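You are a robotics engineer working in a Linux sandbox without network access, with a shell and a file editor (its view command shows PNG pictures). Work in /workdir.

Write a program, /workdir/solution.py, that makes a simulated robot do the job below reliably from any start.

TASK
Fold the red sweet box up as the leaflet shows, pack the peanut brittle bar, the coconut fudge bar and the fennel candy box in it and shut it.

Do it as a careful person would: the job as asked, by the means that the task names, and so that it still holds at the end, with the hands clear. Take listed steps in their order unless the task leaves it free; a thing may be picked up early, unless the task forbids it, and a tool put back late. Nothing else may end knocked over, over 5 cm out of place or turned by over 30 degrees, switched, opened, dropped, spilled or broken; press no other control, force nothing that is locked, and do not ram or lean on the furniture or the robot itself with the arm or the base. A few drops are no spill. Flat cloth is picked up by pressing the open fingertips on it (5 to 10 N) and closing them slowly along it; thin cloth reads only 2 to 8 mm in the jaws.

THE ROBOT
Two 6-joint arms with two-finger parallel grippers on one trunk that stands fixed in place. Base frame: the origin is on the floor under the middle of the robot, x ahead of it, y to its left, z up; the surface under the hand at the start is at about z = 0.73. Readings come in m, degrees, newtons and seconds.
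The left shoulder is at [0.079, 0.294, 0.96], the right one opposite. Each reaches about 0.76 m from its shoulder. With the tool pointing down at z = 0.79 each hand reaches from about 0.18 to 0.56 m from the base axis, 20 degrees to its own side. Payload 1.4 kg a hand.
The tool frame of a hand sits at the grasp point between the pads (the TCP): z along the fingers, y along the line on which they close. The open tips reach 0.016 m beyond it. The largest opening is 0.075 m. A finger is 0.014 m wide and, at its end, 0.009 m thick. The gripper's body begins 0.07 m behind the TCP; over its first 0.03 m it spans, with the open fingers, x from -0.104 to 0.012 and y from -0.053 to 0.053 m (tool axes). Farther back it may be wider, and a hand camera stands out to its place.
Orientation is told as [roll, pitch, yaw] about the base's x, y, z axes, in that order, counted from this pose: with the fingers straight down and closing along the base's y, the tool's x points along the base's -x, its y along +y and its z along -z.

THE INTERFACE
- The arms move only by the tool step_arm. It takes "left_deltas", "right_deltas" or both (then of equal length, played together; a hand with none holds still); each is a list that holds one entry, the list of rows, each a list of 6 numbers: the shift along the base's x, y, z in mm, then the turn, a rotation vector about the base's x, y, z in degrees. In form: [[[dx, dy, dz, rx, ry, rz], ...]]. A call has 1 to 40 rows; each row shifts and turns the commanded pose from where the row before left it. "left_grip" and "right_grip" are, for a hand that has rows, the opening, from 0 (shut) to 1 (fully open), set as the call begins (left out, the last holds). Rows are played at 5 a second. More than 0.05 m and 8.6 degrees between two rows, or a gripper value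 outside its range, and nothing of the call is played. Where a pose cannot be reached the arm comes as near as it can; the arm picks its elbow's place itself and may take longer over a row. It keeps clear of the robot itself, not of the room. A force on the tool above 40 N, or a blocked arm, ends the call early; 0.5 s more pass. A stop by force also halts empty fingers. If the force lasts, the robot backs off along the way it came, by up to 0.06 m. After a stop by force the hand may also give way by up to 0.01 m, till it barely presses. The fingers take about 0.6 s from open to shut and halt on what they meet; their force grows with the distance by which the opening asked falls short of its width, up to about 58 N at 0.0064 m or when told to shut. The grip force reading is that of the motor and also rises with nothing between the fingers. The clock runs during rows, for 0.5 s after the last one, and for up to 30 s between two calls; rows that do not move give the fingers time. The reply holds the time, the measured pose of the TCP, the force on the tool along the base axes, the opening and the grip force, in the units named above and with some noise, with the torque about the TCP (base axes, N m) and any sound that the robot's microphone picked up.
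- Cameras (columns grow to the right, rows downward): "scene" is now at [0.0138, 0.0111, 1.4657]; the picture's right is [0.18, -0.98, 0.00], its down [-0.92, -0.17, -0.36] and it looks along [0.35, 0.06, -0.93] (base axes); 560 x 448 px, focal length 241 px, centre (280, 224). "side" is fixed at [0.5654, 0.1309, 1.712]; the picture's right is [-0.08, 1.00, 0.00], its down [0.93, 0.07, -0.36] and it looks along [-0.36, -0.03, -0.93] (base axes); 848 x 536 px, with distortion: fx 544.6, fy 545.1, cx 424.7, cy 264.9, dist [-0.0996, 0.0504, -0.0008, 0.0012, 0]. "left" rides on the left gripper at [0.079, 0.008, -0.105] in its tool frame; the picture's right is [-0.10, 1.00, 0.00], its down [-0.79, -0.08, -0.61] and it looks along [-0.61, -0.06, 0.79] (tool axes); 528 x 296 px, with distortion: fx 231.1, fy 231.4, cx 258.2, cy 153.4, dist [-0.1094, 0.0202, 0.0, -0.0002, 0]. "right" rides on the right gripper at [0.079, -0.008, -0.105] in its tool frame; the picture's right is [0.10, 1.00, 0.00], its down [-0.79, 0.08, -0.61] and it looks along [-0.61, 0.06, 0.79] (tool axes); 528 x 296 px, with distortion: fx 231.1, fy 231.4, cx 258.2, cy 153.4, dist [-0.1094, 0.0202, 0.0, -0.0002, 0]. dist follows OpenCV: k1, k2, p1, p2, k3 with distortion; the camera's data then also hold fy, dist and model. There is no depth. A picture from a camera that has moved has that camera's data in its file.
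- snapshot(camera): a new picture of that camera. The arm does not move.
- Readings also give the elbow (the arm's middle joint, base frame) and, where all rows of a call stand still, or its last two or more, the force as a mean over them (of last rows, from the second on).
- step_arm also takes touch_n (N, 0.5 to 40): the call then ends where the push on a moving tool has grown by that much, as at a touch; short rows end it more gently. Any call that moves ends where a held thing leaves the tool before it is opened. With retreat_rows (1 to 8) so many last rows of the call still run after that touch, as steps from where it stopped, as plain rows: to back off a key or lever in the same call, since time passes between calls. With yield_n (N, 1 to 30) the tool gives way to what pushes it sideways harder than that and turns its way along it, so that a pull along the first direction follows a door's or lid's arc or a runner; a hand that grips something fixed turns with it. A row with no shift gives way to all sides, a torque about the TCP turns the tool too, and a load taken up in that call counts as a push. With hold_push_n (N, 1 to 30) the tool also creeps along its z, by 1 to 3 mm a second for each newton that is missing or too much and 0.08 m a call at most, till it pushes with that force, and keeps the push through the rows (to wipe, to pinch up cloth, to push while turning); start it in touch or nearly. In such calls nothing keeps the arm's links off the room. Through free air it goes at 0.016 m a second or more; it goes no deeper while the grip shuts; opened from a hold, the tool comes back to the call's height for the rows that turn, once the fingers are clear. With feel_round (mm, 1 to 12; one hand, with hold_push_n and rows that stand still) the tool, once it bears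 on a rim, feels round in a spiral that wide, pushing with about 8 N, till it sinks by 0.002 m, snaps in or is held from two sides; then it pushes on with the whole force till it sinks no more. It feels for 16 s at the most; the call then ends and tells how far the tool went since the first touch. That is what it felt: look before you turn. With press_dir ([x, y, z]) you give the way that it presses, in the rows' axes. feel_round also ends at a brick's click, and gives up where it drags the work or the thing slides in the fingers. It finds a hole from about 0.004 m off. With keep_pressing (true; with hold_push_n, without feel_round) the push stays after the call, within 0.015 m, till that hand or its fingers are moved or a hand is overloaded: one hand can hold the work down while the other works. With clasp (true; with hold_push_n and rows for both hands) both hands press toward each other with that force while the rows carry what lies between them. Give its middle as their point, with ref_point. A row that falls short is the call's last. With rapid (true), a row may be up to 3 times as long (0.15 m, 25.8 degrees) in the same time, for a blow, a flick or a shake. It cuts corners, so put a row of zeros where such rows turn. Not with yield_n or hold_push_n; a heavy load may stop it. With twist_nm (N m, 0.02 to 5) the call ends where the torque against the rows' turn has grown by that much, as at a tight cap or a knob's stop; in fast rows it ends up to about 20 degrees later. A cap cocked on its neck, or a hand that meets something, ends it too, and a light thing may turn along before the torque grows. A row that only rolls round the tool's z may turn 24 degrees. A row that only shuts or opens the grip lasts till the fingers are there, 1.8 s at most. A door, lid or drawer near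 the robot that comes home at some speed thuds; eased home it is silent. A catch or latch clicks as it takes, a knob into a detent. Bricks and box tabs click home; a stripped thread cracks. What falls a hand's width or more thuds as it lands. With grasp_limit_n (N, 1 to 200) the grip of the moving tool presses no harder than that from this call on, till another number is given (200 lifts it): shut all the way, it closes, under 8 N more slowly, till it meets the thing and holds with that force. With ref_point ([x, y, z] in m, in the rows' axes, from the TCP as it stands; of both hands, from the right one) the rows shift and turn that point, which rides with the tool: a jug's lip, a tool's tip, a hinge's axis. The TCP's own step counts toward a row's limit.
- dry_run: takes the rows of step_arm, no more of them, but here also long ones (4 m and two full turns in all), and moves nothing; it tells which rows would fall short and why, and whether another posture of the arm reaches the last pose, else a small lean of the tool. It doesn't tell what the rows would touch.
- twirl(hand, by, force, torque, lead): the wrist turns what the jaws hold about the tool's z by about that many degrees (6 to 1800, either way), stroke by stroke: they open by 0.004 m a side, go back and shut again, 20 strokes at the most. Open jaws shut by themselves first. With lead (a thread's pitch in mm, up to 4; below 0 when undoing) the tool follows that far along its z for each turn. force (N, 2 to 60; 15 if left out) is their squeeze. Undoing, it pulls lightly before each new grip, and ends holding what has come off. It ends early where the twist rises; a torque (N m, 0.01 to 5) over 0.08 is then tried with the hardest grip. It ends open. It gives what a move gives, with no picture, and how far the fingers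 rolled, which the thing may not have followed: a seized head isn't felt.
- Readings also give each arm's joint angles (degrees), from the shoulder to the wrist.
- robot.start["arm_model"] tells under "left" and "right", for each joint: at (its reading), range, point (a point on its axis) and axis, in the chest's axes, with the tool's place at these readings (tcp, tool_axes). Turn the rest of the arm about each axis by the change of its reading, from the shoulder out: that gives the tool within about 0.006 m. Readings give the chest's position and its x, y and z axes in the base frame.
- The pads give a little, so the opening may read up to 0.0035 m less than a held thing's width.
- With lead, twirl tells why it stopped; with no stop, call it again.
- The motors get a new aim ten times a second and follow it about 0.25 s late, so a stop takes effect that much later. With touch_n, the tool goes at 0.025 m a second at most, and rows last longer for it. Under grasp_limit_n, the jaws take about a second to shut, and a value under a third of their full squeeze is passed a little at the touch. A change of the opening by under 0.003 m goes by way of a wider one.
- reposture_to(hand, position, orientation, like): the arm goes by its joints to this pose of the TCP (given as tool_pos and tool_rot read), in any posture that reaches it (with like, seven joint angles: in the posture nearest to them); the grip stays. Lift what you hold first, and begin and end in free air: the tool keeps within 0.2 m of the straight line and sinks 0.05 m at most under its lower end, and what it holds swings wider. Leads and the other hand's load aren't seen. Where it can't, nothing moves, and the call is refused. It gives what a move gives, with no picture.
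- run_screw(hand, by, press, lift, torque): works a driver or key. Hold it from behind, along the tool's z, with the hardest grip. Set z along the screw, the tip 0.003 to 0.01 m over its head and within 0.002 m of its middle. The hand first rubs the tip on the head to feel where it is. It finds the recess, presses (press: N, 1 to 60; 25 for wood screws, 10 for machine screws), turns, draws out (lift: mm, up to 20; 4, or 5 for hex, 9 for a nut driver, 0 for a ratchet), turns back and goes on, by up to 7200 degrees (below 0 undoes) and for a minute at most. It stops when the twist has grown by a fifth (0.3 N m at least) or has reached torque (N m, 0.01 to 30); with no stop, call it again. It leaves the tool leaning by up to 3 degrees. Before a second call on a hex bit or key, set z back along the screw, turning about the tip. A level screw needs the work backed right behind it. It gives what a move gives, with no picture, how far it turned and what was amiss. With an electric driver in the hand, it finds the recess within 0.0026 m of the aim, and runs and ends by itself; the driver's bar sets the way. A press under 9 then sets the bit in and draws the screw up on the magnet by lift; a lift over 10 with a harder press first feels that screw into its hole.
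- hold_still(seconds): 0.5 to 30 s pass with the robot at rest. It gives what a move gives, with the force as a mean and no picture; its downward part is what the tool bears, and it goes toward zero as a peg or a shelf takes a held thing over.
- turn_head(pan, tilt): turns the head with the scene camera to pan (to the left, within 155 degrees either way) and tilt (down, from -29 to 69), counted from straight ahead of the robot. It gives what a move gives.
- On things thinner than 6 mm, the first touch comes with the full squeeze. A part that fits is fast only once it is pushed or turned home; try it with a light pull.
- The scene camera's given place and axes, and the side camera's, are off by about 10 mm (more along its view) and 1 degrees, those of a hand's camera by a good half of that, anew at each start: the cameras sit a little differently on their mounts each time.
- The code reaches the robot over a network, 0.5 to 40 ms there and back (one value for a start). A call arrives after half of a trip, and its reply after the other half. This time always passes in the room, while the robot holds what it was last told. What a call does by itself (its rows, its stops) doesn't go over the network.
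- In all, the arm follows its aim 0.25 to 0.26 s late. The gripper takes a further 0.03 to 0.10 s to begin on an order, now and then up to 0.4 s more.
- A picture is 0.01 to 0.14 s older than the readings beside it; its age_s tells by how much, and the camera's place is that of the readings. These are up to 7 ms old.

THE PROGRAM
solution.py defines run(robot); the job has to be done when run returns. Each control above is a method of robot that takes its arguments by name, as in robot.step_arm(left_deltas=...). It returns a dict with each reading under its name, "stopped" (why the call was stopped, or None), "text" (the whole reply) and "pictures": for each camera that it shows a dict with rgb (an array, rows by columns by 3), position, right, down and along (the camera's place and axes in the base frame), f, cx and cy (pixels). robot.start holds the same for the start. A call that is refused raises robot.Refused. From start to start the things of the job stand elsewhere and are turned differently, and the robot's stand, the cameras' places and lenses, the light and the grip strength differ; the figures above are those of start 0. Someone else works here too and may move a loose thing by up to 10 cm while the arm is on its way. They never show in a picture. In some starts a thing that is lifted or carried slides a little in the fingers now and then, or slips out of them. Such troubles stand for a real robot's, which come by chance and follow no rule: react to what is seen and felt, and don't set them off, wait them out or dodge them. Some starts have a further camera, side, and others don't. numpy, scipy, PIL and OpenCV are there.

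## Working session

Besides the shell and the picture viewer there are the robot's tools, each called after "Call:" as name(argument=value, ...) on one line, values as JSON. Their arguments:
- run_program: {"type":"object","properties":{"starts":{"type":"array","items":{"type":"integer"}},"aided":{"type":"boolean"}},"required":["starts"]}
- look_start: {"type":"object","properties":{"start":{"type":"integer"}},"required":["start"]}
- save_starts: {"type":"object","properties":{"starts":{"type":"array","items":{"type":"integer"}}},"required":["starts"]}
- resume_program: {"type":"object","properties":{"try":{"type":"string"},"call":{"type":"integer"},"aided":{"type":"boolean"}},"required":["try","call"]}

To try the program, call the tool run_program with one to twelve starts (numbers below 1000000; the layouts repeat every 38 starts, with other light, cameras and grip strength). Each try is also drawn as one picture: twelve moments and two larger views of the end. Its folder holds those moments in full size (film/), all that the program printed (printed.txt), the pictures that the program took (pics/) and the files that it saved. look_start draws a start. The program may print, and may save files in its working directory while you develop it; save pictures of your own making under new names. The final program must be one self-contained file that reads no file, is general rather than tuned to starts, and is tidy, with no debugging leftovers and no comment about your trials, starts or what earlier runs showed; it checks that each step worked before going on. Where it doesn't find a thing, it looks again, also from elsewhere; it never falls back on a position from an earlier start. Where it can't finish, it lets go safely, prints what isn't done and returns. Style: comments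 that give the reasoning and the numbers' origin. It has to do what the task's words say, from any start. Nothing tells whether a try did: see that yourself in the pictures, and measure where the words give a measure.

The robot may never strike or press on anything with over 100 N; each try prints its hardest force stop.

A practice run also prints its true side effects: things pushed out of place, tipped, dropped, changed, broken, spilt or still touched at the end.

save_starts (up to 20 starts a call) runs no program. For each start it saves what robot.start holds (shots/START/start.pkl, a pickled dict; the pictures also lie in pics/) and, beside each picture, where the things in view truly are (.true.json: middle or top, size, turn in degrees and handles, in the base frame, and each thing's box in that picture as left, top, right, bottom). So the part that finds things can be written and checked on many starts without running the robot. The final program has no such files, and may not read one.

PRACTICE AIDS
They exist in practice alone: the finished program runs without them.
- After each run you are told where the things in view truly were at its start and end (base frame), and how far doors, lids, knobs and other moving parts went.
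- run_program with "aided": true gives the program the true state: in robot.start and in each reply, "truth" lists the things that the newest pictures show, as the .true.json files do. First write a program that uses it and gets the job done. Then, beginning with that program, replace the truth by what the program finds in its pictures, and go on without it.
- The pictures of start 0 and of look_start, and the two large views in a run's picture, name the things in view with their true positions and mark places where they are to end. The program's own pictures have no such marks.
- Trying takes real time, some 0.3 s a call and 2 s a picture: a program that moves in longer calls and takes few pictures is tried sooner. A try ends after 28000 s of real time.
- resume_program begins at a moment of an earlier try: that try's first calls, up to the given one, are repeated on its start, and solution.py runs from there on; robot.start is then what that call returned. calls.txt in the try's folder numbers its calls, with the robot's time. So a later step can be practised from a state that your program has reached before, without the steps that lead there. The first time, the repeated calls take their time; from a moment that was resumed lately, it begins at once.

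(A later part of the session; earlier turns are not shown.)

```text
Trying to pack the coconut fudge bar: the jaws missed the coconut fudge bar
The box is packed and shut.

start 474: the program ran to its end; ended at 1942 s after 1013 calls; force stops 1, the hardest at 40 N; side effects: none; picture: runs/107_start474/film.png
truly, at the start (base frame, m): red sweet box middle [0.356, -0.171, 0.731], turned -120.0 degrees; peanut brittle bar middle [0.268, 0.302, 0.738], turned -105.0 degrees; red sweet box inside top [0.36, -0.173, 0.733], turned -120.0 degrees; coconut fudge bar middle [0.267, 0.169, 0.738], turned 51.0 degrees; fennel candy box middle [0.382, 0.156, 0.739], turned 67.0 degrees; leaflet middle [0.57, 0.258, 0.863], turned -96.0 degrees; red sweet box front wall middle [0.277, -0.126, 0.731], turned to 0.0 degrees (shut 90.0, open 0.0); red sweet box left front ear middle [0.336, -0.025, 0.731], turned to -0.0 degrees (shut 90.0, open 0.0); red sweet box left inner wall middle [0.454, 0.0, 0.731], turned to 0.0 degrees (shut 90.0, open 0.0); red sweet box left wall top middle [0.436, -0.03, 0.731], turned to 0.0 degrees (shut 90.0, open 0.0); red sweet box right front ear middle [0.22, -0.227, 0.731], turned to -0.0 degrees (shut 90.0, open 0.0); red sweet box left outer wall middle [0.419, -0.062, 0.731], turned to -0.0 degrees (shut 90.0, open 0.0); red sweet box right outer wall middle [0.294, -0.281, 0.731], turned to -0.0 degrees (shut 90.0, open 0.0); red sweet box back wall middle [0.436, -0.217, 0.731], turned to -0.0 degrees (shut 90.0, open 0.0); red sweet box right wall top middle [0.276, -0.312, 0.731], turned to 0.0 degrees (shut 90.0, open 0.0); red sweet box left back ear middle [0.492, -0.115, 0.731], turned to 0.0 degrees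 (shut 90.0, open 0.0)
truly, at the end (base frame, m): red sweet box middle [0.357, -0.06, 0.731], turned -83.0 degrees; peanut brittle bar middle [0.35, -0.057, 0.741], turned 96.0 degrees; red sweet box inside top [0.361, -0.06, 0.733], turned -83.0 degrees; coconut fudge bar middle [0.35, -0.06, 0.757], turned -83.0 degrees; fennel candy box middle [0.35, -0.06, 0.775], turned -84.0 degrees; red sweet box left wall top middle [0.347, 0.029, 0.797], turned to 82.2 degrees (shut 90.0, open 0.0); red sweet box lid middle [0.358, -0.06, 0.794], turned to 91.4 degrees (shut 90.0, open 0.0); red sweet box left front ear middle [0.314, 0.025, 0.763], turned to 89.5 degrees (shut 90.0, open 0.0); red sweet box front wall middle [0.298, -0.067, 0.764], turned to 89.3 degrees (shut 90.0, open 0.0); red sweet box tuck flap middle [0.301, -0.067, 0.763], turned to 88.2 degrees (shut 90.0, open 0.0); red sweet box left lid wing middle [0.349, 0.017, 0.77], turned to 100.8 degrees (shut 90.0, open 0.0); red sweet box left inner wall middle [0.347, 0.025, 0.765], turned to 97.1 degrees (shut 90.0, open 0.0); red sweet box left outer wall middle [0.346, 0.033, 0.764], turned to 89.6 degrees (shut 90.0, open 0.0); red sweet box left back ear middle [0.379, 0.033, 0.762], turned to 89.5 degrees (shut 90.0, open 0.0); red sweet box right wall top middle [0.367, -0.15, 0.797], turned to 81.5 degrees (shut 90.0, open 0.0); red sweet box back wall middle [0.415, -0.054, 0.764], turned to 91.0 degrees (shut 90.0, open 0.0)
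truly, parts that move: red sweet box front wall turns from 90 (shut) to 0 (open) degrees: 0 at the start, 0 to 154.2 on the way, 89.3 at the end; red sweet box left front ear turns from 90 (shut) to 0 (open) degrees: -0 at the start, -51 to 149.5 on the way, 89.5 at the end; red sweet box left inner wall turns from 90 (shut) to 0 (open) degrees: 0 at the start, 0 to 110.3 on the way, 97.1 at the end; red sweet box left wall top turns from 90 (shut) to 0 (open) degrees: 0 at the start, -1.1 to 96.4 on the way, 82.2 at the end; red sweet box right front ear turns from 90 (shut) to 0 (open) degrees: -0 at the start, -51 to 151.3 on the way, 89.5 at the end; red sweet box left outer wall turns from 90 (shut) to 0 (open) degrees: -0 at the start, -0 to 90.4 on the way, 89.6 at the end; red sweet box right outer wall turns from 90 (shut) to 0 (open) degrees: -0 at the start, -0.5 to 90.4 on the way, 89.6 at the end; red sweet box back wall turns from 90 (shut) to 0 (open) degrees: -0 at the start, -0.1 to 147.4 on the way, 91 at the end
Trying to raise the back wall: stopped in row 9 (right hand): the arm was blocked; the commanded pose is now the measured one
Trying to raise the back wall: stopped in row 9 (right hand): the arm was blocked; the commanded pose is now the measured one
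Trying to shut the lid: stopped in row 2 (left hand): the force on the tool passed its limit at 40 N (the readings are from after the stop); the commanded pose is now the measured one
The box is packed and shut.

start 475: the program ran to its end; ended at 1687 s after 900 calls; force stops 0; side effects: none; picture: runs/107_start475/film.png
truly, at the start (base frame, m): red sweet box middle [0.317, -0.093, 0.731], turned -103.0 degrees; peanut brittle bar middle [0.324, 0.267, 0.738], turned 98.0 degrees; red sweet box inside top [0.321, -0.094, 0.733], turned -103.0 degrees; coconut fudge bar middle [0.315, 0.374, 0.738], turned 20.0 degrees; fennel candy box middle [0.46, 0.127, 0.739], turned 134.0 degrees; red sweet box back wall middle [0.406, -0.113, 0.731], turned to -0.0 degrees (shut 90.0, open 0.0); red sweet box front wall middle [0.228, -0.073, 0.731], turned to 0.0 degrees (shut 90.0, open 0.0); red sweet box right outer wall middle [0.289, -0.216, 0.731], turned to -0.0 degrees (shut 90.0, open 0.0); red sweet box left outer wall middle [0.344, 0.03, 0.731], turned to -0.0 degrees (shut 90.0, open 0.0); red sweet box right back ear middle [0.38, -0.226, 0.731], turned to 0.0 degrees (shut 90.0, open 0.0); red sweet box left back ear middle [0.43, 0.001, 0.731], turned to 0.0 degrees (shut 90.0, open 0.0); red sweet box right front ear middle [0.204, -0.187, 0.731], turned to -0.0 degrees (shut 90.0, open 0.0); red sweet box right wall top middle [0.282, -0.251, 0.731], turned to 0.0 degrees (shut 90.0, open 0.0); red sweet box left front ear middle [0.254, 0.04, 0.731], turned to -0.0 degrees (shut 90.0, open 0.0); red sweet box left wall top middle [0.352, 0.065, 0.731], turned to 0.0 degrees (shut 90.0, open 0.0); red sweet box lid middle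 [0.494, -0.133, 0.731], turned to -0.0 degrees (shut 90.0, open 0.0)
truly, at the end (base frame, m): red sweet box middle [0.404, -0.063, 0.731], turned -102.0 degrees; peanut brittle bar middle [0.396, -0.06, 0.741], turned -103.0 degrees; red sweet box inside top [0.408, -0.064, 0.733], turned -102.0 degrees; coconut fudge bar middle [0.395, -0.06, 0.757], turned -102.0 degrees; fennel candy box middle [0.395, -0.063, 0.775], turned 78.0 degrees; red sweet box right wall top middle [0.384, -0.151, 0.797], turned to 82.9 degrees (shut 90.0, open 0.0); red sweet box right front ear middle [0.352, -0.144, 0.763], turned to 89.5 degrees (shut 90.0, open 0.0); red sweet box lid middle [0.404, -0.063, 0.794], turned to 91.2 degrees (shut 90.0, open 0.0); red sweet box front wall middle [0.346, -0.05, 0.764], turned to 89.0 degrees (shut 90.0, open 0.0); red sweet box right lid wing middle [0.388, -0.139, 0.77], turned to 100.5 degrees (shut 90.0, open 0.0); red sweet box tuck flap middle [0.349, -0.05, 0.763], turned to 88.4 degrees (shut 90.0, open 0.0); red sweet box right inner wall middle [0.385, -0.147, 0.765], turned to 96.5 degrees (shut 90.0, open 0.0); red sweet box right outer wall middle [0.384, -0.154, 0.764], turned to 89.6 degrees (shut 90.0, open 0.0); red sweet box right back ear middle [0.416, -0.158, 0.762], turned to 89.5 degrees (shut 90.0, open 0.0); red sweet box back wall middle [0.461, -0.075, 0.764], turned to 91.1 degrees (shut 90.0, open 0.0); red sweet box left wall top middle [0.423, 0.025, 0.797], turned to 85.5 degrees (shut 90.0, open 0.0)
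truly, parts that move: red sweet box back wall turns from 90 (shut) to 0 (open) degrees: -0 at the start, -0.1 to 147.8 on the way, 91.1 at the end; red sweet box front wall turns from 90 (shut) to 0 (open) degrees: 0 at the start, 0 to 153.4 on the way, 89 at the end; red sweet box right outer wall turns from 90 (shut) to 0 (open) degrees: -0 at the start, -0.1 to 90.4 on the way, 89.6 at the end; red sweet box left outer wall turns from 90 (shut) to 0 (open) degrees: -0 at the start, -0.1 to 90.4 on the way, 89.6 at the end; red sweet box right back ear turns from 90 (shut) to 0 (open) degrees: 0 at the start, -24 to 158.4 on the way, 89.5 at the end; red sweet box left back ear turns from 90 (shut) to 0 (open) degrees: 0 at the start, -27.8 to 158.7 on the way, 89.5 at the end; red sweet box right front ear turns from 90 (shut) to 0 (open) degrees: -0 at the start, -48 to 154.6 on the way, 89.5 at the end; red sweet box right wall top turns from 90 (shut) to 0 (open) degrees: 0 at the start, -1.3 to 101.1 on the way, 82.9 at the end
Trying to fold in the front ears: the left hand finds no clear way
The box is packed and shut.

start 476: the program ran to its end; ended at 1766 s after 929 calls; force stops 0; side effects: none; picture: runs/107_start476/film.png
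truly, at the start (base frame, m): red sweet box middle [0.444, -0.146, 0.731], turned -87.0 degrees; peanut brittle bar middle [0.378, 0.353, 0.738], turned 159.0 degrees; red sweet box inside top [0.448, -0.146, 0.733], turned -87.0 degrees; coconut fudge bar middle [0.239, 0.275, 0.738], turned 48.0 degrees; fennel candy box middle [0.28, 0.082, 0.739], turned 91.0 degrees; red sweet box left front ear middle [0.348, -0.035, 0.731], turned to -0.0 degrees (shut 90.0, open 0.0); red sweet box front wall middle [0.353, -0.151, 0.731], turned to 0.0 degrees (shut 90.0, open 0.0); red sweet box left outer wall middle [0.438, -0.02, 0.731], turned to -0.0 degrees (shut 90.0, open 0.0); red sweet box left wall top middle [0.436, 0.016, 0.731], turned to 0.0 degrees (shut 90.0, open 0.0); red sweet box left inner wall middle [0.434, 0.051, 0.731], turned to 0.0 degrees (shut 90.0, open 0.0); red sweet box right front ear middle [0.36, -0.267, 0.731], turned to -0.0 degrees (shut 90.0, open 0.0); red sweet box left back ear middle [0.528, -0.025, 0.731], turned to 0.0 degrees (shut 90.0, open 0.0); red sweet box back wall middle [0.536, -0.141, 0.731], turned to -0.0 degrees (shut 90.0, open 0.0); red sweet box right outer wall middle [0.451, -0.272, 0.731], turned to -0.0 degrees (shut 90.0, open 0.0); red sweet box right wall top middle [0.453, -0.307, 0.731], turned to 0.0 degrees (shut 90.0, open 0.0); red sweet box right back ear middle [0.54, -0.257, 0.731], turned to 0.0 degrees (shut 90.0, open 0.0)
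truly, at the end (base frame, m): red sweet box middle [0.34, -0.023, 0.731], turned -91.0 degrees; peanut brittle bar middle [0.333, -0.025, 0.741], turned 89.0 degrees; red sweet box inside top [0.344, -0.023, 0.733], turned -91.0 degrees; coconut fudge bar middle [0.33, -0.021, 0.757], turned -92.0 degrees; fennel candy box middle [0.33, -0.026, 0.775], turned 88.0 degrees; red sweet box right wall top middle [0.338, -0.113, 0.797], turned to 84.6 degrees (shut 90.0, open 0.0); red sweet box front wall middle [0.281, -0.022, 0.764], turned to 89.2 degrees (shut 90.0, open 0.0); red sweet box lid middle [0.349, -0.023, 0.794], turned to 98.7 degrees (shut 90.0, open 0.0); red sweet box tuck flap middle [0.288, -0.022, 0.763], turned to 80.1 degrees (shut 90.0, open 0.0); red sweet box right front ear middle [0.305, -0.112, 0.763], turned to 89.5 degrees (shut 90.0, open 0.0); red sweet box right lid wing middle [0.348, -0.101, 0.77], turned to 100.5 degrees (shut 90.0, open 0.0); red sweet box right inner wall middle [0.338, -0.109, 0.765], turned to 94.7 degrees (shut 90.0, open 0.0); red sweet box right outer wall middle [0.338, -0.116, 0.764], turned to 89.6 degrees (shut 90.0, open 0.0); red sweet box right back ear middle [0.374, -0.114, 0.765], turned to 89.9 degrees (shut 90.0, open 0.0); red sweet box left wall top middle [0.342, 0.067, 0.797], turned to 81.9 degrees (shut 90.0, open 0.0); red sweet box back wall middle [0.403, -0.024, 0.764], turned to 83.5 degrees (shut 90.0, open 0.0)
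truly, parts that move: red sweet box left front ear turns from 90 (shut) to 0 (open) degrees: -0 at the start, -47.5 to 150.6 on the way, 89.5 at the end; red sweet box front wall turns from 90 (shut) to 0 (open) degrees: 0 at the start, 0 to 153.3 on the way, 89.2 at the end; red sweet box left outer wall turns from 90 (shut) to 0 (open) degrees: -0 at the start, -0.1 to 90.4 on the way, 89.6 at the end; red sweet box left wall top turns from 90 (shut) to 0 (open) degrees: 0 at the start, -0.4 to 98.9 on the way, 81.9 at the end; red sweet box left inner wall turns from 90 (shut) to 0 (open) degrees: 0 at the start, -0.8 to 111.3 on the way, 97.4 at the end; red sweet box right front ear turns from 90 (shut) to 0 (open) degrees: -0 at the start, -47.5 to 153.7 on the way, 89.5 at the end; red sweet box left back ear turns from 90 (shut) to 0 (open) degrees: 0 at the start, -29.7 to 160.2 on the way, 89.5 at the end; red sweet box back wall turns from 90 (shut) to 0 (open) degrees: -0 at the start, -0.1 to 148.6 on the way, 83.5 at the end
Trying to raise the back wall: the left arm did not arrive
Trying to fold in the front ears: the left hand finds no clear way
Trying to pack the coconut fudge bar: the left hand fell short
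The box is packed and shut.

start 477: the program ran to its end; ended at 1031 s after 507 calls; force stops 4, the hardest at 46 N; side effects: sb leaflet is still touched; picture: runs/107_start477/film.png
truly, at the start (base frame, m): red sweet box middle [0.3, -0.134, 0.731], turned -103.0 degrees; peanut brittle bar middle [0.227, 0.296, 0.738], turned -37.0 degrees; red sweet box inside top [0.304, -0.135, 0.733], turned -103.0 degrees; coconut fudge bar middle [0.391, 0.133, 0.738], turned 146.0 degrees; fennel candy box middle [0.354, 0.319, 0.739], turned 103.0 degrees; red sweet box left outer wall middle [0.328, -0.011, 0.731], turned to -0.0 degrees (shut 90.0, open 0.0); red sweet box back wall middle [0.389, -0.154, 0.731], turned to -0.0 degrees (shut 90.0, open 0.0); red sweet box left back ear middle [0.414, -0.04, 0.731], turned to 0.0 degrees (shut 90.0, open 0.0); red sweet box left wall top middle [0.336, 0.024, 0.731], turned to 0.0 degrees (shut 90.0, open 0.0); red sweet box front wall middle [0.211, -0.113, 0.731], turned to 0.0 degrees (shut 90.0, open 0.0); red sweet box left front ear middle [0.238, 0.0, 0.731], turned to -0.0 degrees (shut 90.0, open 0.0); red sweet box left inner wall middle [0.344, 0.059, 0.731], turned to 0.0 degrees (shut 90.0, open 0.0); red sweet box lid middle [0.477, -0.174, 0.731], turned to -0.0 degrees (shut 90.0, open 0.0); leaflet middle [0.589, 0.255, 0.863], turned -90.0 degrees; red sweet box left lid wing middle [0.501, -0.071, 0.731], turned to 0.0 degrees (shut 90.0, open 0.0); red sweet box right outer wall middle [0.272, -0.257, 0.731], turned to -0.0 degrees (shut 90.0, open 0.0)
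truly, at the end (base frame, m): red sweet box middle [0.387, -0.074, 0.732], turned -67.0 degrees; peanut brittle bar middle [0.227, 0.296, 0.738], turned -37.0 degrees; red sweet box inside top [0.391, -0.073, 0.733], turned -67.0 degrees; coconut fudge bar middle [0.406, 0.361, 0.738], turned -117.0 degrees; fennel candy box middle [0.346, 0.319, 0.739], turned 108.0 degrees; red sweet box right front ear middle [0.394, -0.171, 0.763], turned to 87.1 degrees (shut 90.0, open 0.0); red sweet box right back ear middle [0.461, -0.14, 0.768], turned to 90.1 degrees (shut 90.0, open 0.0); red sweet box front wall middle [0.333, -0.098, 0.764], turned to 90.3 degrees (shut 90.0, open 0.0); red sweet box right outer wall middle [0.438, -0.19, 0.732], turned to 0.1 degrees (shut 90.0, open 0.0); red sweet box right wall top middle [0.452, -0.223, 0.732], turned to 0.7 degrees (shut 90.0, open 0.0); red sweet box right lid wing middle [0.511, -0.136, 0.851], turned to -0.3 degrees (shut 90.0, open 0.0); red sweet box right inner wall middle [0.466, -0.255, 0.732], turned to 0.4 degrees (shut 90.0, open 0.0); red sweet box lid middle [0.469, -0.039, 0.85], turned to -0.7 degrees (shut 90.0, open 0.0); red sweet box back wall middle [0.449, -0.048, 0.763], turned to 76.3 degrees (shut 90.0, open 0.0); red sweet box tuck flap middle [0.488, -0.03, 0.934], turned to 0.0 degrees (shut 90.0, open 0.0); red sweet box left front ear middle [0.281, 0.005, 0.763], turned to -15.4 degrees (shut 90.0, open 0.0)
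truly, parts that move: red sweet box left outer wall turns from 90 (shut) to 0 (open) degrees: -0 at the start, -0.3 to 5.8 on the way, -0 at the end; red sweet box back wall turns from 90 (shut) to 0 (open) degrees: -0 at the start, -0 to 147.9 on the way, 76.3 at the end; red sweet box left back ear turns from 90 (shut) to 0 (open) degrees: 0 at the start, -27.8 to 1.2 on the way, -10.1 at the end; red sweet box left wall top turns from 90 (shut) to 0 (open) degrees: 0 at the start, -0.2 to 4.4 on the way, 0.3 at the end; red sweet box front wall turns from 90 (shut) to 0 (open) degrees: 0 at the start, 0 to 151.4 on the way, 90.3 at the end; red sweet box left front ear turns from 90 (shut) to 0 (open) degrees: -0 at the start, -40.2 to -0 on the way, -15.4 at the end; red sweet box left inner wall turns from 90 (shut) to 0 (open) degrees: 0 at the start, 0 to 4.4 on the way, 0.5 at the end; red sweet box lid turns from 90 (shut) to 0 (open) degrees: -0 at the start, -1.8 to 0.4 on the way, -0.7 at the end
Trying to raise the front wall: the coconut fudge bar has moved
Trying to raise the back wall: stopped in row 9 (right hand): the arm was blocked; the commanded pose is now the measured one
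Trying to raise the back wall: stopped in row 9 (right hand): the arm was blocked; the commanded pose is now the measured one
Trying to fold in the back ears: stopped in row 33 (left hand): the arm was blocked (hand on something outside); the commanded pose is now the measured one
Trying to fold in the back ears: the box does not look as it should
Trying to fold in the back ears: the left arm did not arrive
Trying to fold in the back ears: stopped in row 7 (left hand): the force on the tool passed its limit at 46 N (the readings are from after the stop); the commanded pose is now the measured one
Trying to fold in the back ears: stopped in row 7 (left hand): the force on the tool passed its limit at 46 N (the readings are from after the stop); the commanded pose is now the measured one
Trying to fold in the back ears: stopped in row 10 (left hand): the force on the tool passed its limit at 44 N (the readings are from after the stop); the commanded pose is now the measured one
Trying to fold in the back ears: stopped in row 6 (left hand): the force on the tool passed its limit at 40 N (the readings are from after the stop); the commanded pose is now the measured one
Not done: fold in the back ears, fold in the front ears, lock the side walls, pack the peanut brittle bar, pack the coconut fudge bar, pack the fennel candy box, fold in the lid's wings, fold the tuck flap, shut the lid.

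start 478: the program ran to its end; ended at 1709 s after 963 calls; force stops 3, the hardest at 40 N; side effects: none; picture: runs/107_start478/film.png
truly, at the start (base frame, m): red sweet box middle [0.444, 0.16, 0.731], turned -60.0 degrees; peanut brittle bar middle [0.255, 0.281, 0.738], turned 127.0 degrees; red sweet box inside top [0.447, 0.162, 0.733], turned -60.0 degrees; coconut fudge bar middle [0.234, 0.475, 0.738], turned 177.0 degrees; fennel candy box middle [0.427, 0.433, 0.739], turned -23.0 degrees; red sweet box front wall middle [0.365, 0.114, 0.731], turned to 0.0 degrees (shut 90.0, open 0.0); red sweet box left inner wall middle [0.344, 0.33, 0.731], turned to 0.0 degrees (shut 90.0, open 0.0); red sweet box right front ear middle [0.425, 0.014, 0.731], turned to -0.0 degrees (shut 90.0, open 0.0); red sweet box left wall top middle [0.362, 0.3, 0.731], turned to 0.0 degrees (shut 90.0, open 0.0); red sweet box left outer wall middle [0.38, 0.269, 0.731], turned to -0.0 degrees (shut 90.0, open 0.0); red sweet box left front ear middle [0.307, 0.215, 0.731], turned to -0.0 degrees (shut 90.0, open 0.0); red sweet box left back ear middle [0.463, 0.306, 0.731], turned to 0.0 degrees (shut 90.0, open 0.0); red sweet box right outer wall middle [0.507, 0.051, 0.731], turned to -0.0 degrees (shut 90.0, open 0.0); red sweet box right wall top middle [0.525, 0.02, 0.731], turned to 0.0 degrees (shut 90.0, open 0.0); red sweet box right inner wall middle [0.543, -0.01, 0.731], turned to 0.0 degrees (shut 90.0, open 0.0); red sweet box left lid wing middle [0.547, 0.344, 0.731], turned to 0.0 degrees (shut 90.0, open 0.0)
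truly, at the end (base frame, m): red sweet box middle [0.425, 0.161, 0.731], turned -61.0 degrees; peanut brittle bar middle [0.418, 0.164, 0.741], turned -62.0 degrees; red sweet box inside top [0.429, 0.163, 0.733], turned -61.0 degrees; coconut fudge bar middle [0.421, 0.156, 0.757], turned 117.0 degrees; fennel candy box middle [0.42, 0.156, 0.775], turned -62.0 degrees; red sweet box front wall middle [0.373, 0.133, 0.764], turned to 89.6 degrees (shut 90.0, open 0.0); red sweet box tuck flap middle [0.376, 0.134, 0.763], turned to 88.0 degrees (shut 90.0, open 0.0); red sweet box lid middle [0.426, 0.162, 0.794], turned to 91.6 degrees (shut 90.0, open 0.0); red sweet box left wall top middle [0.382, 0.24, 0.797], turned to 81.2 degrees (shut 90.0, open 0.0); red sweet box left front ear middle [0.353, 0.225, 0.763], turned to 89.5 degrees (shut 90.0, open 0.0); red sweet box left lid wing middle [0.389, 0.23, 0.77], turned to 100.7 degrees (shut 90.0, open 0.0); red sweet box left inner wall middle [0.384, 0.237, 0.766], turned to 98.1 degrees (shut 90.0, open 0.0); red sweet box left outer wall middle [0.38, 0.243, 0.764], turned to 89.6 degrees (shut 90.0, open 0.0); red sweet box right wall top middle [0.469, 0.082, 0.797], turned to 84.1 degrees (shut 90.0, open 0.0); red sweet box left back ear middle [0.41, 0.256, 0.762], turned to 89.5 degrees (shut 90.0, open 0.0); red sweet box right front ear middle [0.44, 0.067, 0.763], turned to 89.5 degrees (shut 90.0, open 0.0)
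truly, parts that move: red sweet box front wall turns from 90 (shut) to 0 (open) degrees: 0 at the start, 0 to 153.6 on the way, 89.6 at the end; red sweet box left inner wall turns from 90 (shut) to 0 (open) degrees: 0 at the start, -0.1 to 111.8 on the way, 98.1 at the end; red sweet box right front ear turns from 90 (shut) to 0 (open) degrees: -0 at the start, -48.7 to 150.8 on the way, 89.5 at the end; red sweet box left wall top turns from 90 (shut) to 0 (open) degrees: 0 at the start, -1.9 to 98.9 on the way, 81.2 at the end; red sweet box left outer wall turns from 90 (shut) to 0 (open) degrees: -0 at the start, -0.1 to 90.4 on the way, 89.6 at the end; red sweet box left front ear turns from 90 (shut) to 0 (open) degrees: -0 at the start, -48.7 to 152.4 on the way, 89.5 at the end; red sweet box left back ear turns from 90 (shut) to 0 (open) degrees: 0 at the start, -26.3 to 160.9 on the way, 89.5 at the end; red sweet box right outer wall turns from 90 (shut) to 0 (open) degrees: -0 at the start, -0.1 to 90.4 on the way, 89.6 at the end
Trying to raise the front wall: stopped in row 1 (left hand): the force on the tool passed its limit at 40 N (the readings are from after the stop); the commanded pose is now the measured one
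Trying to raise the back wall: stopped in row 4 (left hand): the force on the tool passed its limit at 40 N (the readings are from after the stop); the commanded pose is now the measured one
Trying to pack the fennel candy box: the fennel candy box slipped out
Trying to shut the lid: stopped in row 2 (left hand): the force on the tool passed its limit at 40 N (the readings are from after the stop); the commanded pose is now the measured one
The box is packed and shut.

start 479: the program ran to its end; ended at 1203 s after 575 calls; force stops 0; side effects: none; picture: runs/107_start479/film.png
truly, at the start (base frame, m): red sweet box middle [0.423, -0.038, 0.731], turned 140.0 degrees; peanut brittle bar middle [0.302, 0.228, 0.738], turned 75.0 degrees; red sweet box inside top [0.42, -0.041, 0.733], turned 140.0 degrees; coconut fudge bar middle [0.418, 0.206, 0.738], turned -140.0 degrees; fennel candy box middle [0.541, 0.126, 0.739], turned 113.0 degrees; red sweet box back wall middle [0.364, -0.108, 0.731], turned to -0.0 degrees (shut 90.0, open 0.0); red sweet box lid middle [0.306, -0.177, 0.731], turned to -0.0 degrees (shut 90.0, open 0.0); red sweet box right back ear middle [0.276, -0.033, 0.731], turned to 0.0 degrees (shut 90.0, open 0.0); red sweet box right lid wing middle [0.224, -0.109, 0.731], turned to 0.0 degrees (shut 90.0, open 0.0); red sweet box right outer wall middle [0.326, 0.043, 0.731], turned to -0.0 degrees (shut 90.0, open 0.0); red sweet box left back ear middle [0.454, -0.182, 0.731], turned to 0.0 degrees (shut 90.0, open 0.0); red sweet box tuck flap middle [0.251, -0.243, 0.731], turned to -0.0 degrees (shut 90.0, open 0.0); red sweet box left lid wing middle [0.387, -0.246, 0.731], turned to 0.0 degrees (shut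 90.0, open 0.0); red sweet box right wall top middle [0.299, 0.066, 0.731], turned to 0.0 degrees (shut 90.0, open 0.0); red sweet box right inner wall middle [0.272, 0.088, 0.731], turned to 0.0 degrees (shut 90.0, open 0.0); red sweet box left outer wall middle [0.519, -0.119, 0.731], turned to -0.0 degrees (shut 90.0, open 0.0)
truly, at the end (base frame, m): red sweet box middle [0.364, -0.089, 0.744], turned -90.0 degrees; peanut brittle bar middle [0.302, 0.228, 0.738], turned 75.0 degrees; red sweet box inside top [0.369, -0.089, 0.744], turned -90.0 degrees; coconut fudge bar middle [0.298, 0.034, 0.738], turned -130.0 degrees; fennel candy box middle [0.541, 0.126, 0.739], turned 113.0 degrees; red sweet box tuck flap middle [0.49, -0.09, 0.929], turned to 0.0 degrees (shut 90.0, open 0.0); red sweet box right lid wing middle [0.461, -0.196, 0.848], turned to 0.7 degrees (shut 90.0, open 0.0); red sweet box lid middle [0.462, -0.089, 0.848], turned to -0.5 degrees (shut 90.0, open 0.0); red sweet box front wall middle [0.314, -0.089, 0.787], turned to 90.8 degrees (shut 90.0, open 0.0); red sweet box right front ear middle [0.303, -0.203, 0.789], turned to -23.8 degrees (shut 90.0, open 0.0); red sweet box back wall middle [0.433, -0.089, 0.763], turned to 83.2 degrees (shut 90.0, open 0.0); red sweet box left lid wing middle [0.462, 0.017, 0.848], turned to 0.1 degrees (shut 90.0, open 0.0); red sweet box right back ear middle [0.436, -0.205, 0.76], turned to -9.0 degrees (shut 90.0, open 0.0); red sweet box right outer wall middle [0.364, -0.215, 0.744], turned to 0.9 degrees (shut 90.0, open 0.0); red sweet box right wall top middle [0.364, -0.251, 0.745], turned to 0.9 degrees (shut 90.0, open 0.0); red sweet box left front ear middle [0.305, 0.026, 0.788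], turned to -20.7 degrees (shut 90.0, open 0.0)
truly, parts that move: red sweet box back wall turns from 90 (shut) to 0 (open) degrees: -0 at the start, -0.1 to 148.7 on the way, 83.2 at the end; red sweet box lid turns from 90 (shut) to 0 (open) degrees: -0 at the start, -1.6 to 0.6 on the way, -0.5 at the end; red sweet box right back ear turns from 90 (shut) to 0 (open) degrees: 0 at the start, -27 to 21 on the way, -9 at the end; red sweet box right lid wing turns from 90 (shut) to 0 (open) degrees: 0 at the start, -1.8 to 2.5 on the way, 0.7 at the end; red sweet box right outer wall turns from 90 (shut) to 0 (open) degrees: -0 at the start, -0 to 10.1 on the way, 0.9 at the end; red sweet box left back ear turns from 90 (shut) to 0 (open) degrees: 0 at the start, -30.8 to 0.3 on the way, -30.8 at the end; red sweet box tuck flap turns from 90 (shut) to 0 (open) degrees: -0 at the start, -0 to -0 on the way, 0 at the end; red sweet box left lid wing turns from 90 (shut) to 0 (open) degrees: 0 at the start, 0 to 0.2 on the way, 0.1 at the end
Trying to raise the back wall: the coconut fudge bar is not to be seen
Not done: raise the back wall, fold in the back ears, fold in the front ears, lock the side walls, pack the peanut brittle bar, pack the coconut fudge bar, pack the fennel candy box, fold in the lid's wings, fold the tuck flap, shut the lid.

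start 480: the program ran to its end; ended at 1887 s after 985 calls; force stops 0; side effects: none; picture: runs/107_start480/film.png
truly, at the start (base frame, m): red sweet box middle [0.355, -0.199, 0.731], turned -99.0 degrees; peanut brittle bar middle [0.247, 0.108, 0.738], turned 180.0 degrees; red sweet box inside top [0.359, -0.199, 0.733], turned -99.0 degrees; coconut fudge bar middle [0.408, 0.137, 0.738], turned -114.0 degrees; fennel candy box middle [0.3, 0.302, 0.739], turned -102.0 degrees; red sweet box left front ear middle [0.283, -0.07, 0.731], turned to -0.0 degrees (shut 90.0, open 0.0); red sweet box left outer wall middle [0.374, -0.074, 0.731], turned to -0.0 degrees (shut 90.0, open 0.0); red sweet box front wall middle [0.265, -0.185, 0.731], turned to 0.0 degrees (shut 90.0, open 0.0); red sweet box left wall top middle [0.379, -0.039, 0.731], turned to 0.0 degrees (shut 90.0, open 0.0); red sweet box left inner wall middle [0.384, -0.004, 0.731], turned to 0.0 degrees (shut 90.0, open 0.0); red sweet box left back ear middle [0.461, -0.097, 0.731], turned to 0.0 degrees (shut 90.0, open 0.0); red sweet box back wall middle [0.445, -0.212, 0.731], turned to -0.0 degrees (shut 90.0, open 0.0); red sweet box right front ear middle [0.248, -0.3, 0.731], turned to -0.0 degrees (shut 90.0, open 0.0); red sweet box right outer wall middle [0.336, -0.323, 0.731], turned to -0.0 degrees (shut 90.0, open 0.0); red sweet box left lid wing middle [0.551, -0.121, 0.731], turned to 0.0 degrees (shut 90.0, open 0.0); red sweet box right back ear middle [0.426, -0.327, 0.731], turned to 0.0 degrees (shut 90.0, open 0.0)
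truly, at the end (base frame, m): red sweet box middle [0.386, 0.046, 0.731], turned -83.0 degrees; peanut brittle bar middle [0.378, 0.05, 0.741], turned -83.0 degrees; coconut fudge bar middle [0.378, 0.044, 0.757], turned 97.0 degrees; fennel candy box middle [0.376, 0.044, 0.775], turned -84.0 degrees; red sweet box left wall top middle [0.374, 0.135, 0.797], turned to 83.0 degrees (shut 90.0, open 0.0); red sweet box left front ear middle [0.341, 0.131, 0.763], turned to 89.5 degrees (shut 90.0, open 0.0); red sweet box left lid wing middle [0.376, 0.123, 0.77], turned to 100.8 degrees (shut 90.0, open 0.0); red sweet box lid middle [0.386, 0.046, 0.794], turned to 91.2 degrees (shut 90.0, open 0.0); red sweet box left inner wall middle [0.375, 0.131, 0.765], turned to 96.3 degrees (shut 90.0, open 0.0); red sweet box left outer wall middle [0.374, 0.138, 0.764], turned to 89.6 degrees (shut 90.0, open 0.0); red sweet box front wall middle [0.327, 0.038, 0.764], turned to 89.1 degrees (shut 90.0, open 0.0); red sweet box tuck flap middle [0.33, 0.038, 0.763], turned to 88.4 degrees (shut 90.0, open 0.0); red sweet box left back ear middle [0.406, 0.139, 0.762], turned to 89.5 degrees (shut 90.0, open 0.0); red sweet box back wall middle [0.444, 0.053, 0.764], turned to 91.1 degrees (shut 90.0, open 0.0); red sweet box right wall top middle [0.397, -0.044, 0.797], turned to 81.3 degrees (shut 90.0, open 0.0); pointed lamp finial middle [0.265, -0.485, 0.762], turned -90.0 degrees
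truly, parts that move: red sweet box left front ear turns from 90 (shut) to 0 (open) degrees: -0 at the start, -50.1 to 152.7 on the way, 89.5 at the end; red sweet box left outer wall turns from 90 (shut) to 0 (open) degrees: -0 at the start, -0.5 to 90.4 on the way, 89.6 at the end; red sweet box front wall turns from 90 (shut) to 0 (open) degrees: 0 at the start, 0 to 154 on the way, 89.1 at the end; red sweet box left wall top turns from 90 (shut) to 0 (open) degrees: 0 at the start, -1.7 to 98.5 on the way, 83 at the end; red sweet box left inner wall turns from 90 (shut) to 0 (open) degrees: 0 at the start, -0.2 to 110.9 on the way, 96.3 at the end; red sweet box left back ear turns from 90 (shut) to 0 (open) degrees: 0 at the start, -29.5 to 161.1 on the way, 89.5 at the end; red sweet box back wall turns from 90 (shut) to 0 (open) degrees: -0 at the start, -0.1 to 148.5 on the way, 91.1 at the end; red sweet box right front ear turns from 90 (shut) to 0 (open) degrees: -0 at the start, -50.1 to 152 on the way, 89.5 at the end
Trying to raise the back wall: the peanut brittle bar has moved
The box is packed and shut.
```

```bash
cd /workdir && cmp solution.py solution_107.py && cmp solution.py runs/107_start469/solution.py && echo "solution.py is the file that ran"; python3 -m py_compile solution.py && echo compiles; tail -8 runs/107_start477/calls.txt | cut -c1-200; grep -n "blocked" runs/107_start477/calls.txt | cut -c1-200
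```

```text
solution.py is the file that ran
compiles
500 1025.4 s reposture_to
501 1026.1 s reposture_to
502 1026.2 s dry_run
503 1028.2 s step_arm
504 1029.0 s reposture_to
505 1029.7 s reposture_to
506 1030.5 s reposture_to
507 1031.2 s reposture_to
```

View /workdir/runs/107_start471/film.png

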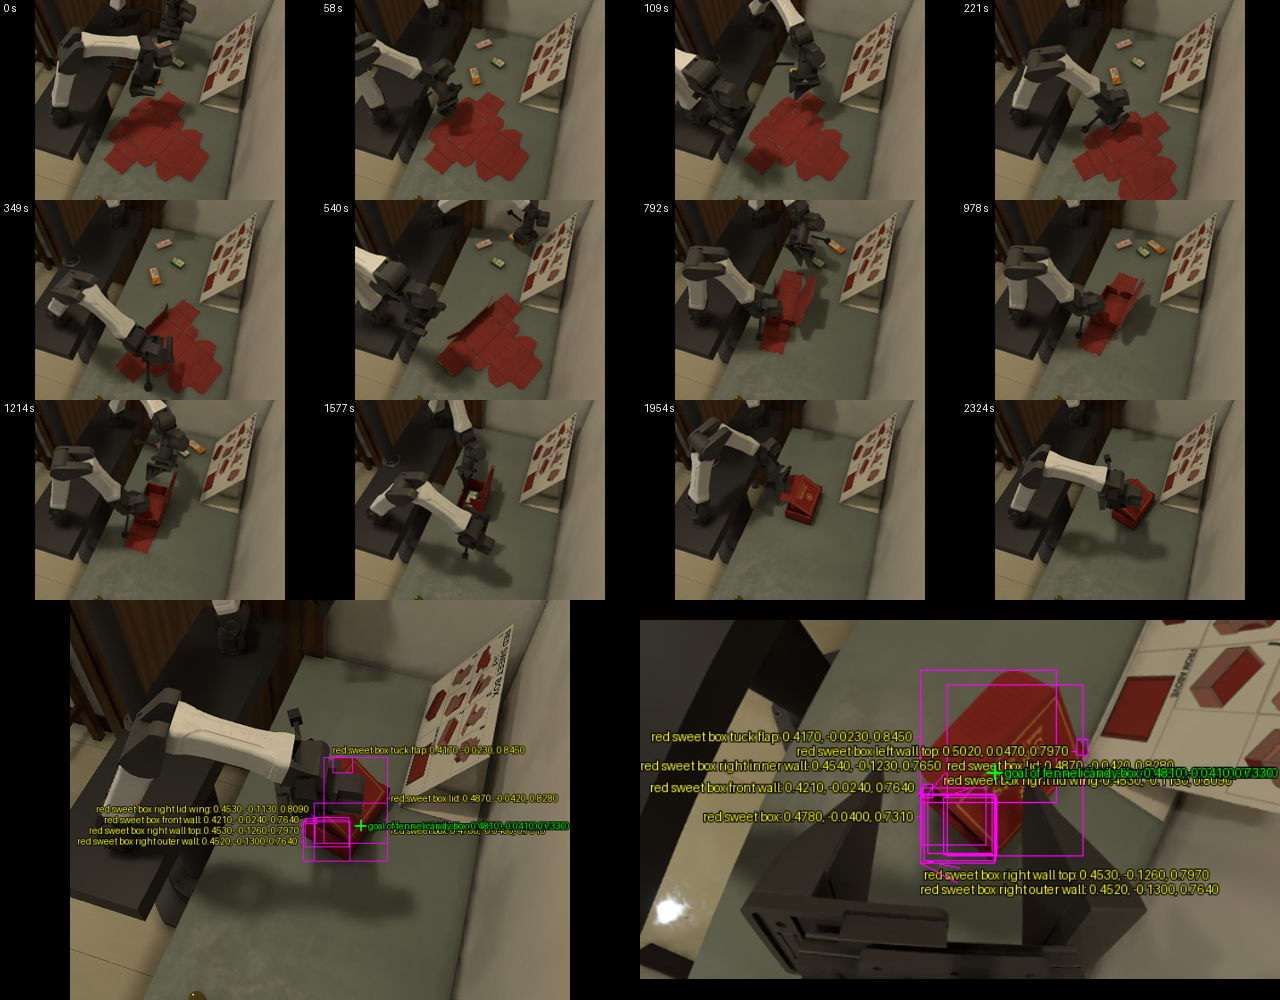

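View /workdir/runs/107_start477/film.png

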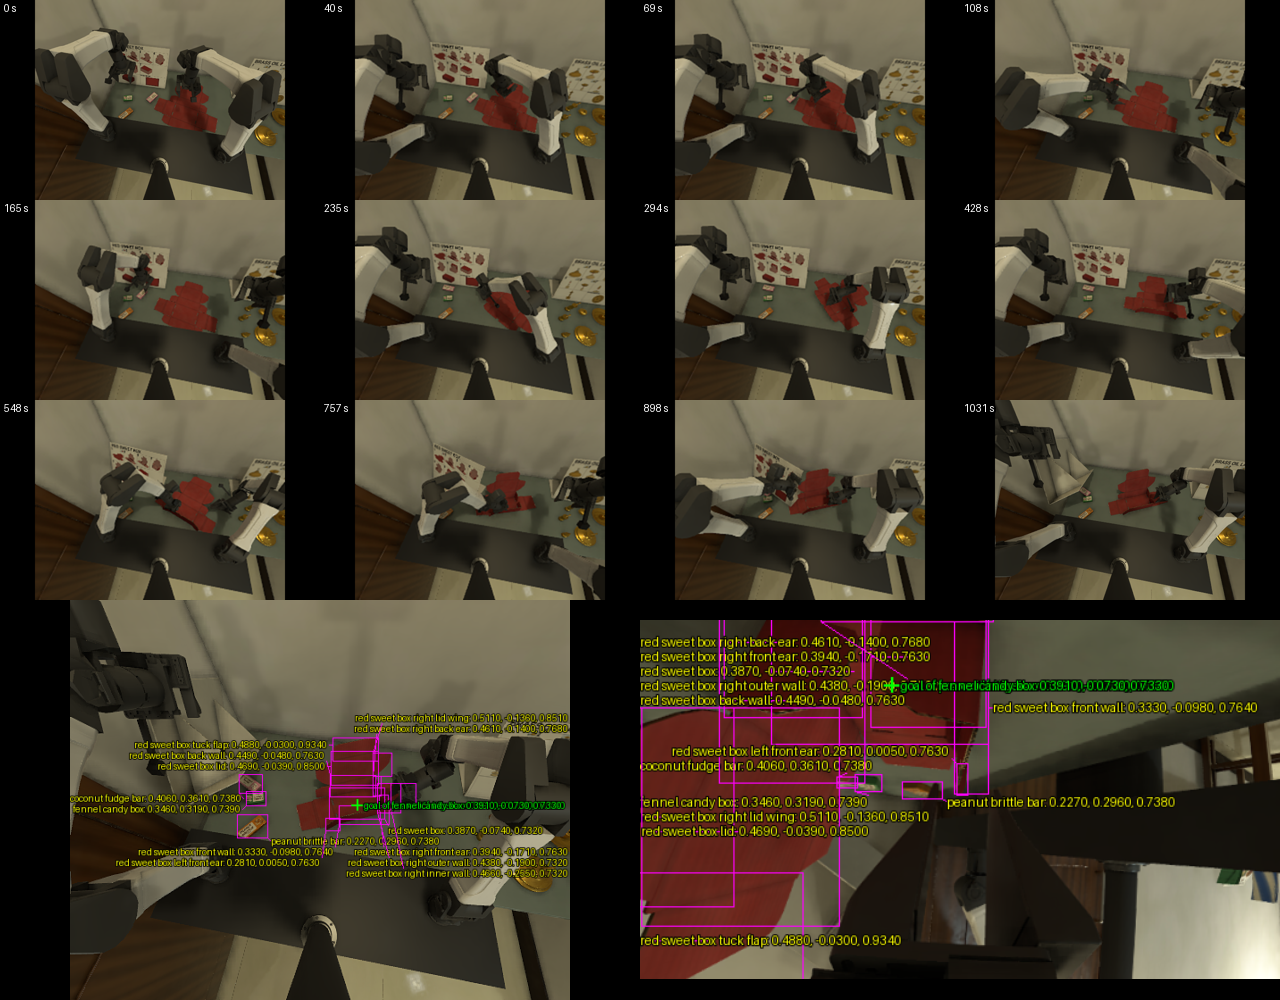

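View /workdir/runs/107_start479/film.png

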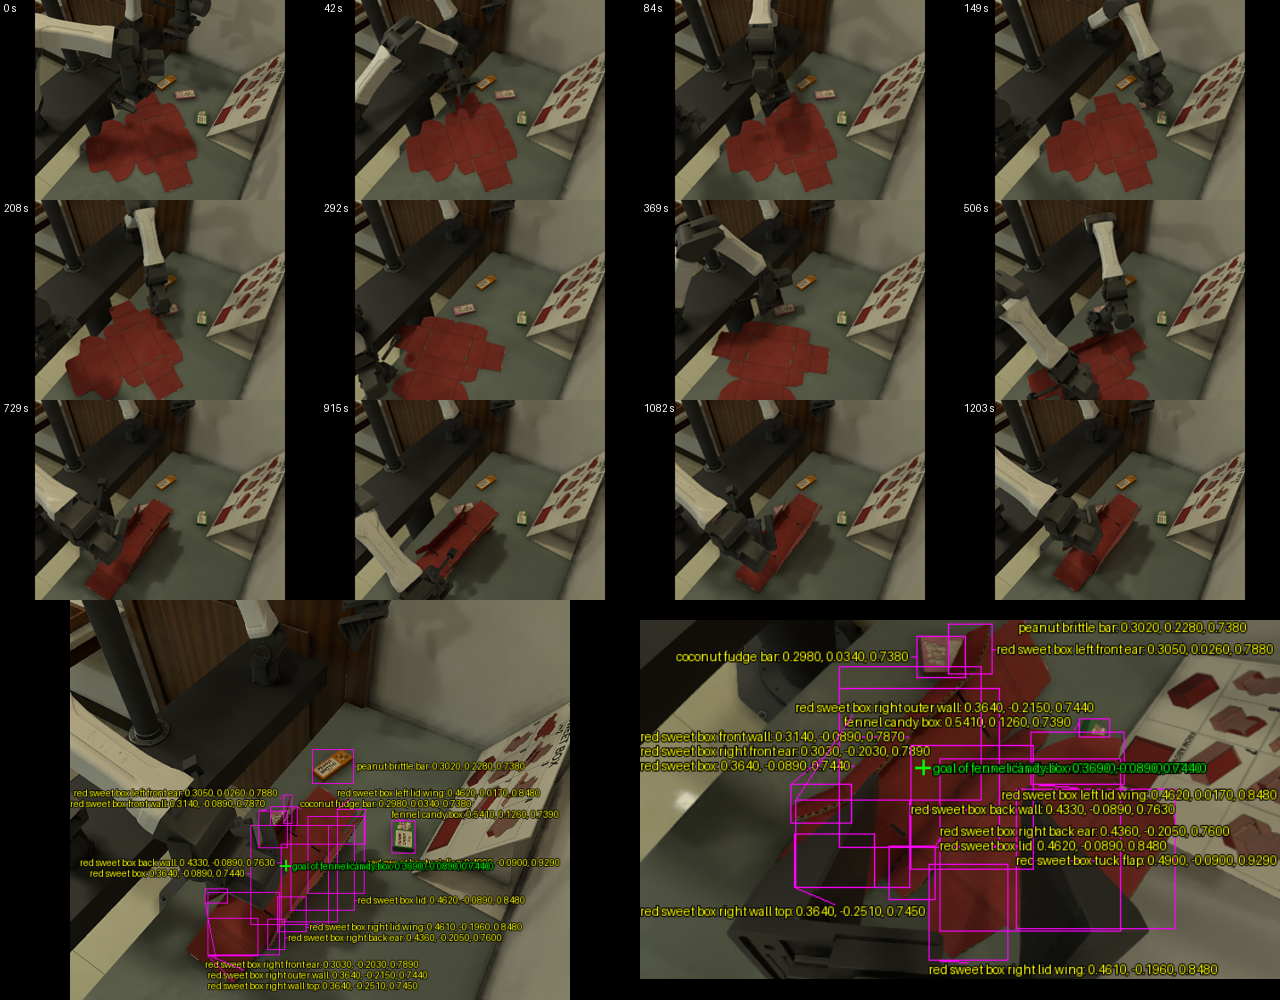

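View /workdir/runs/107_start476/film.png

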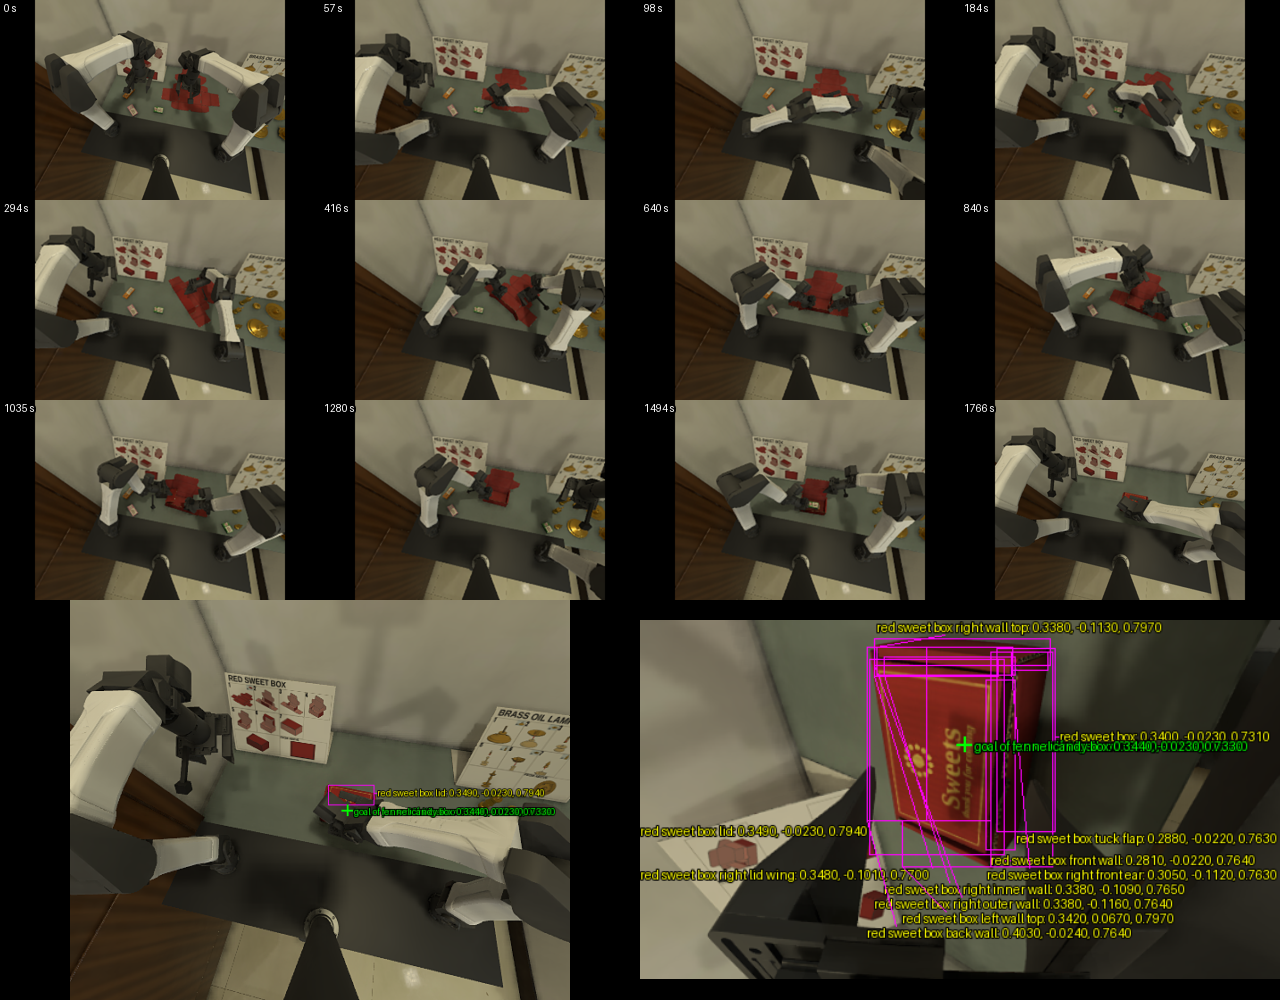

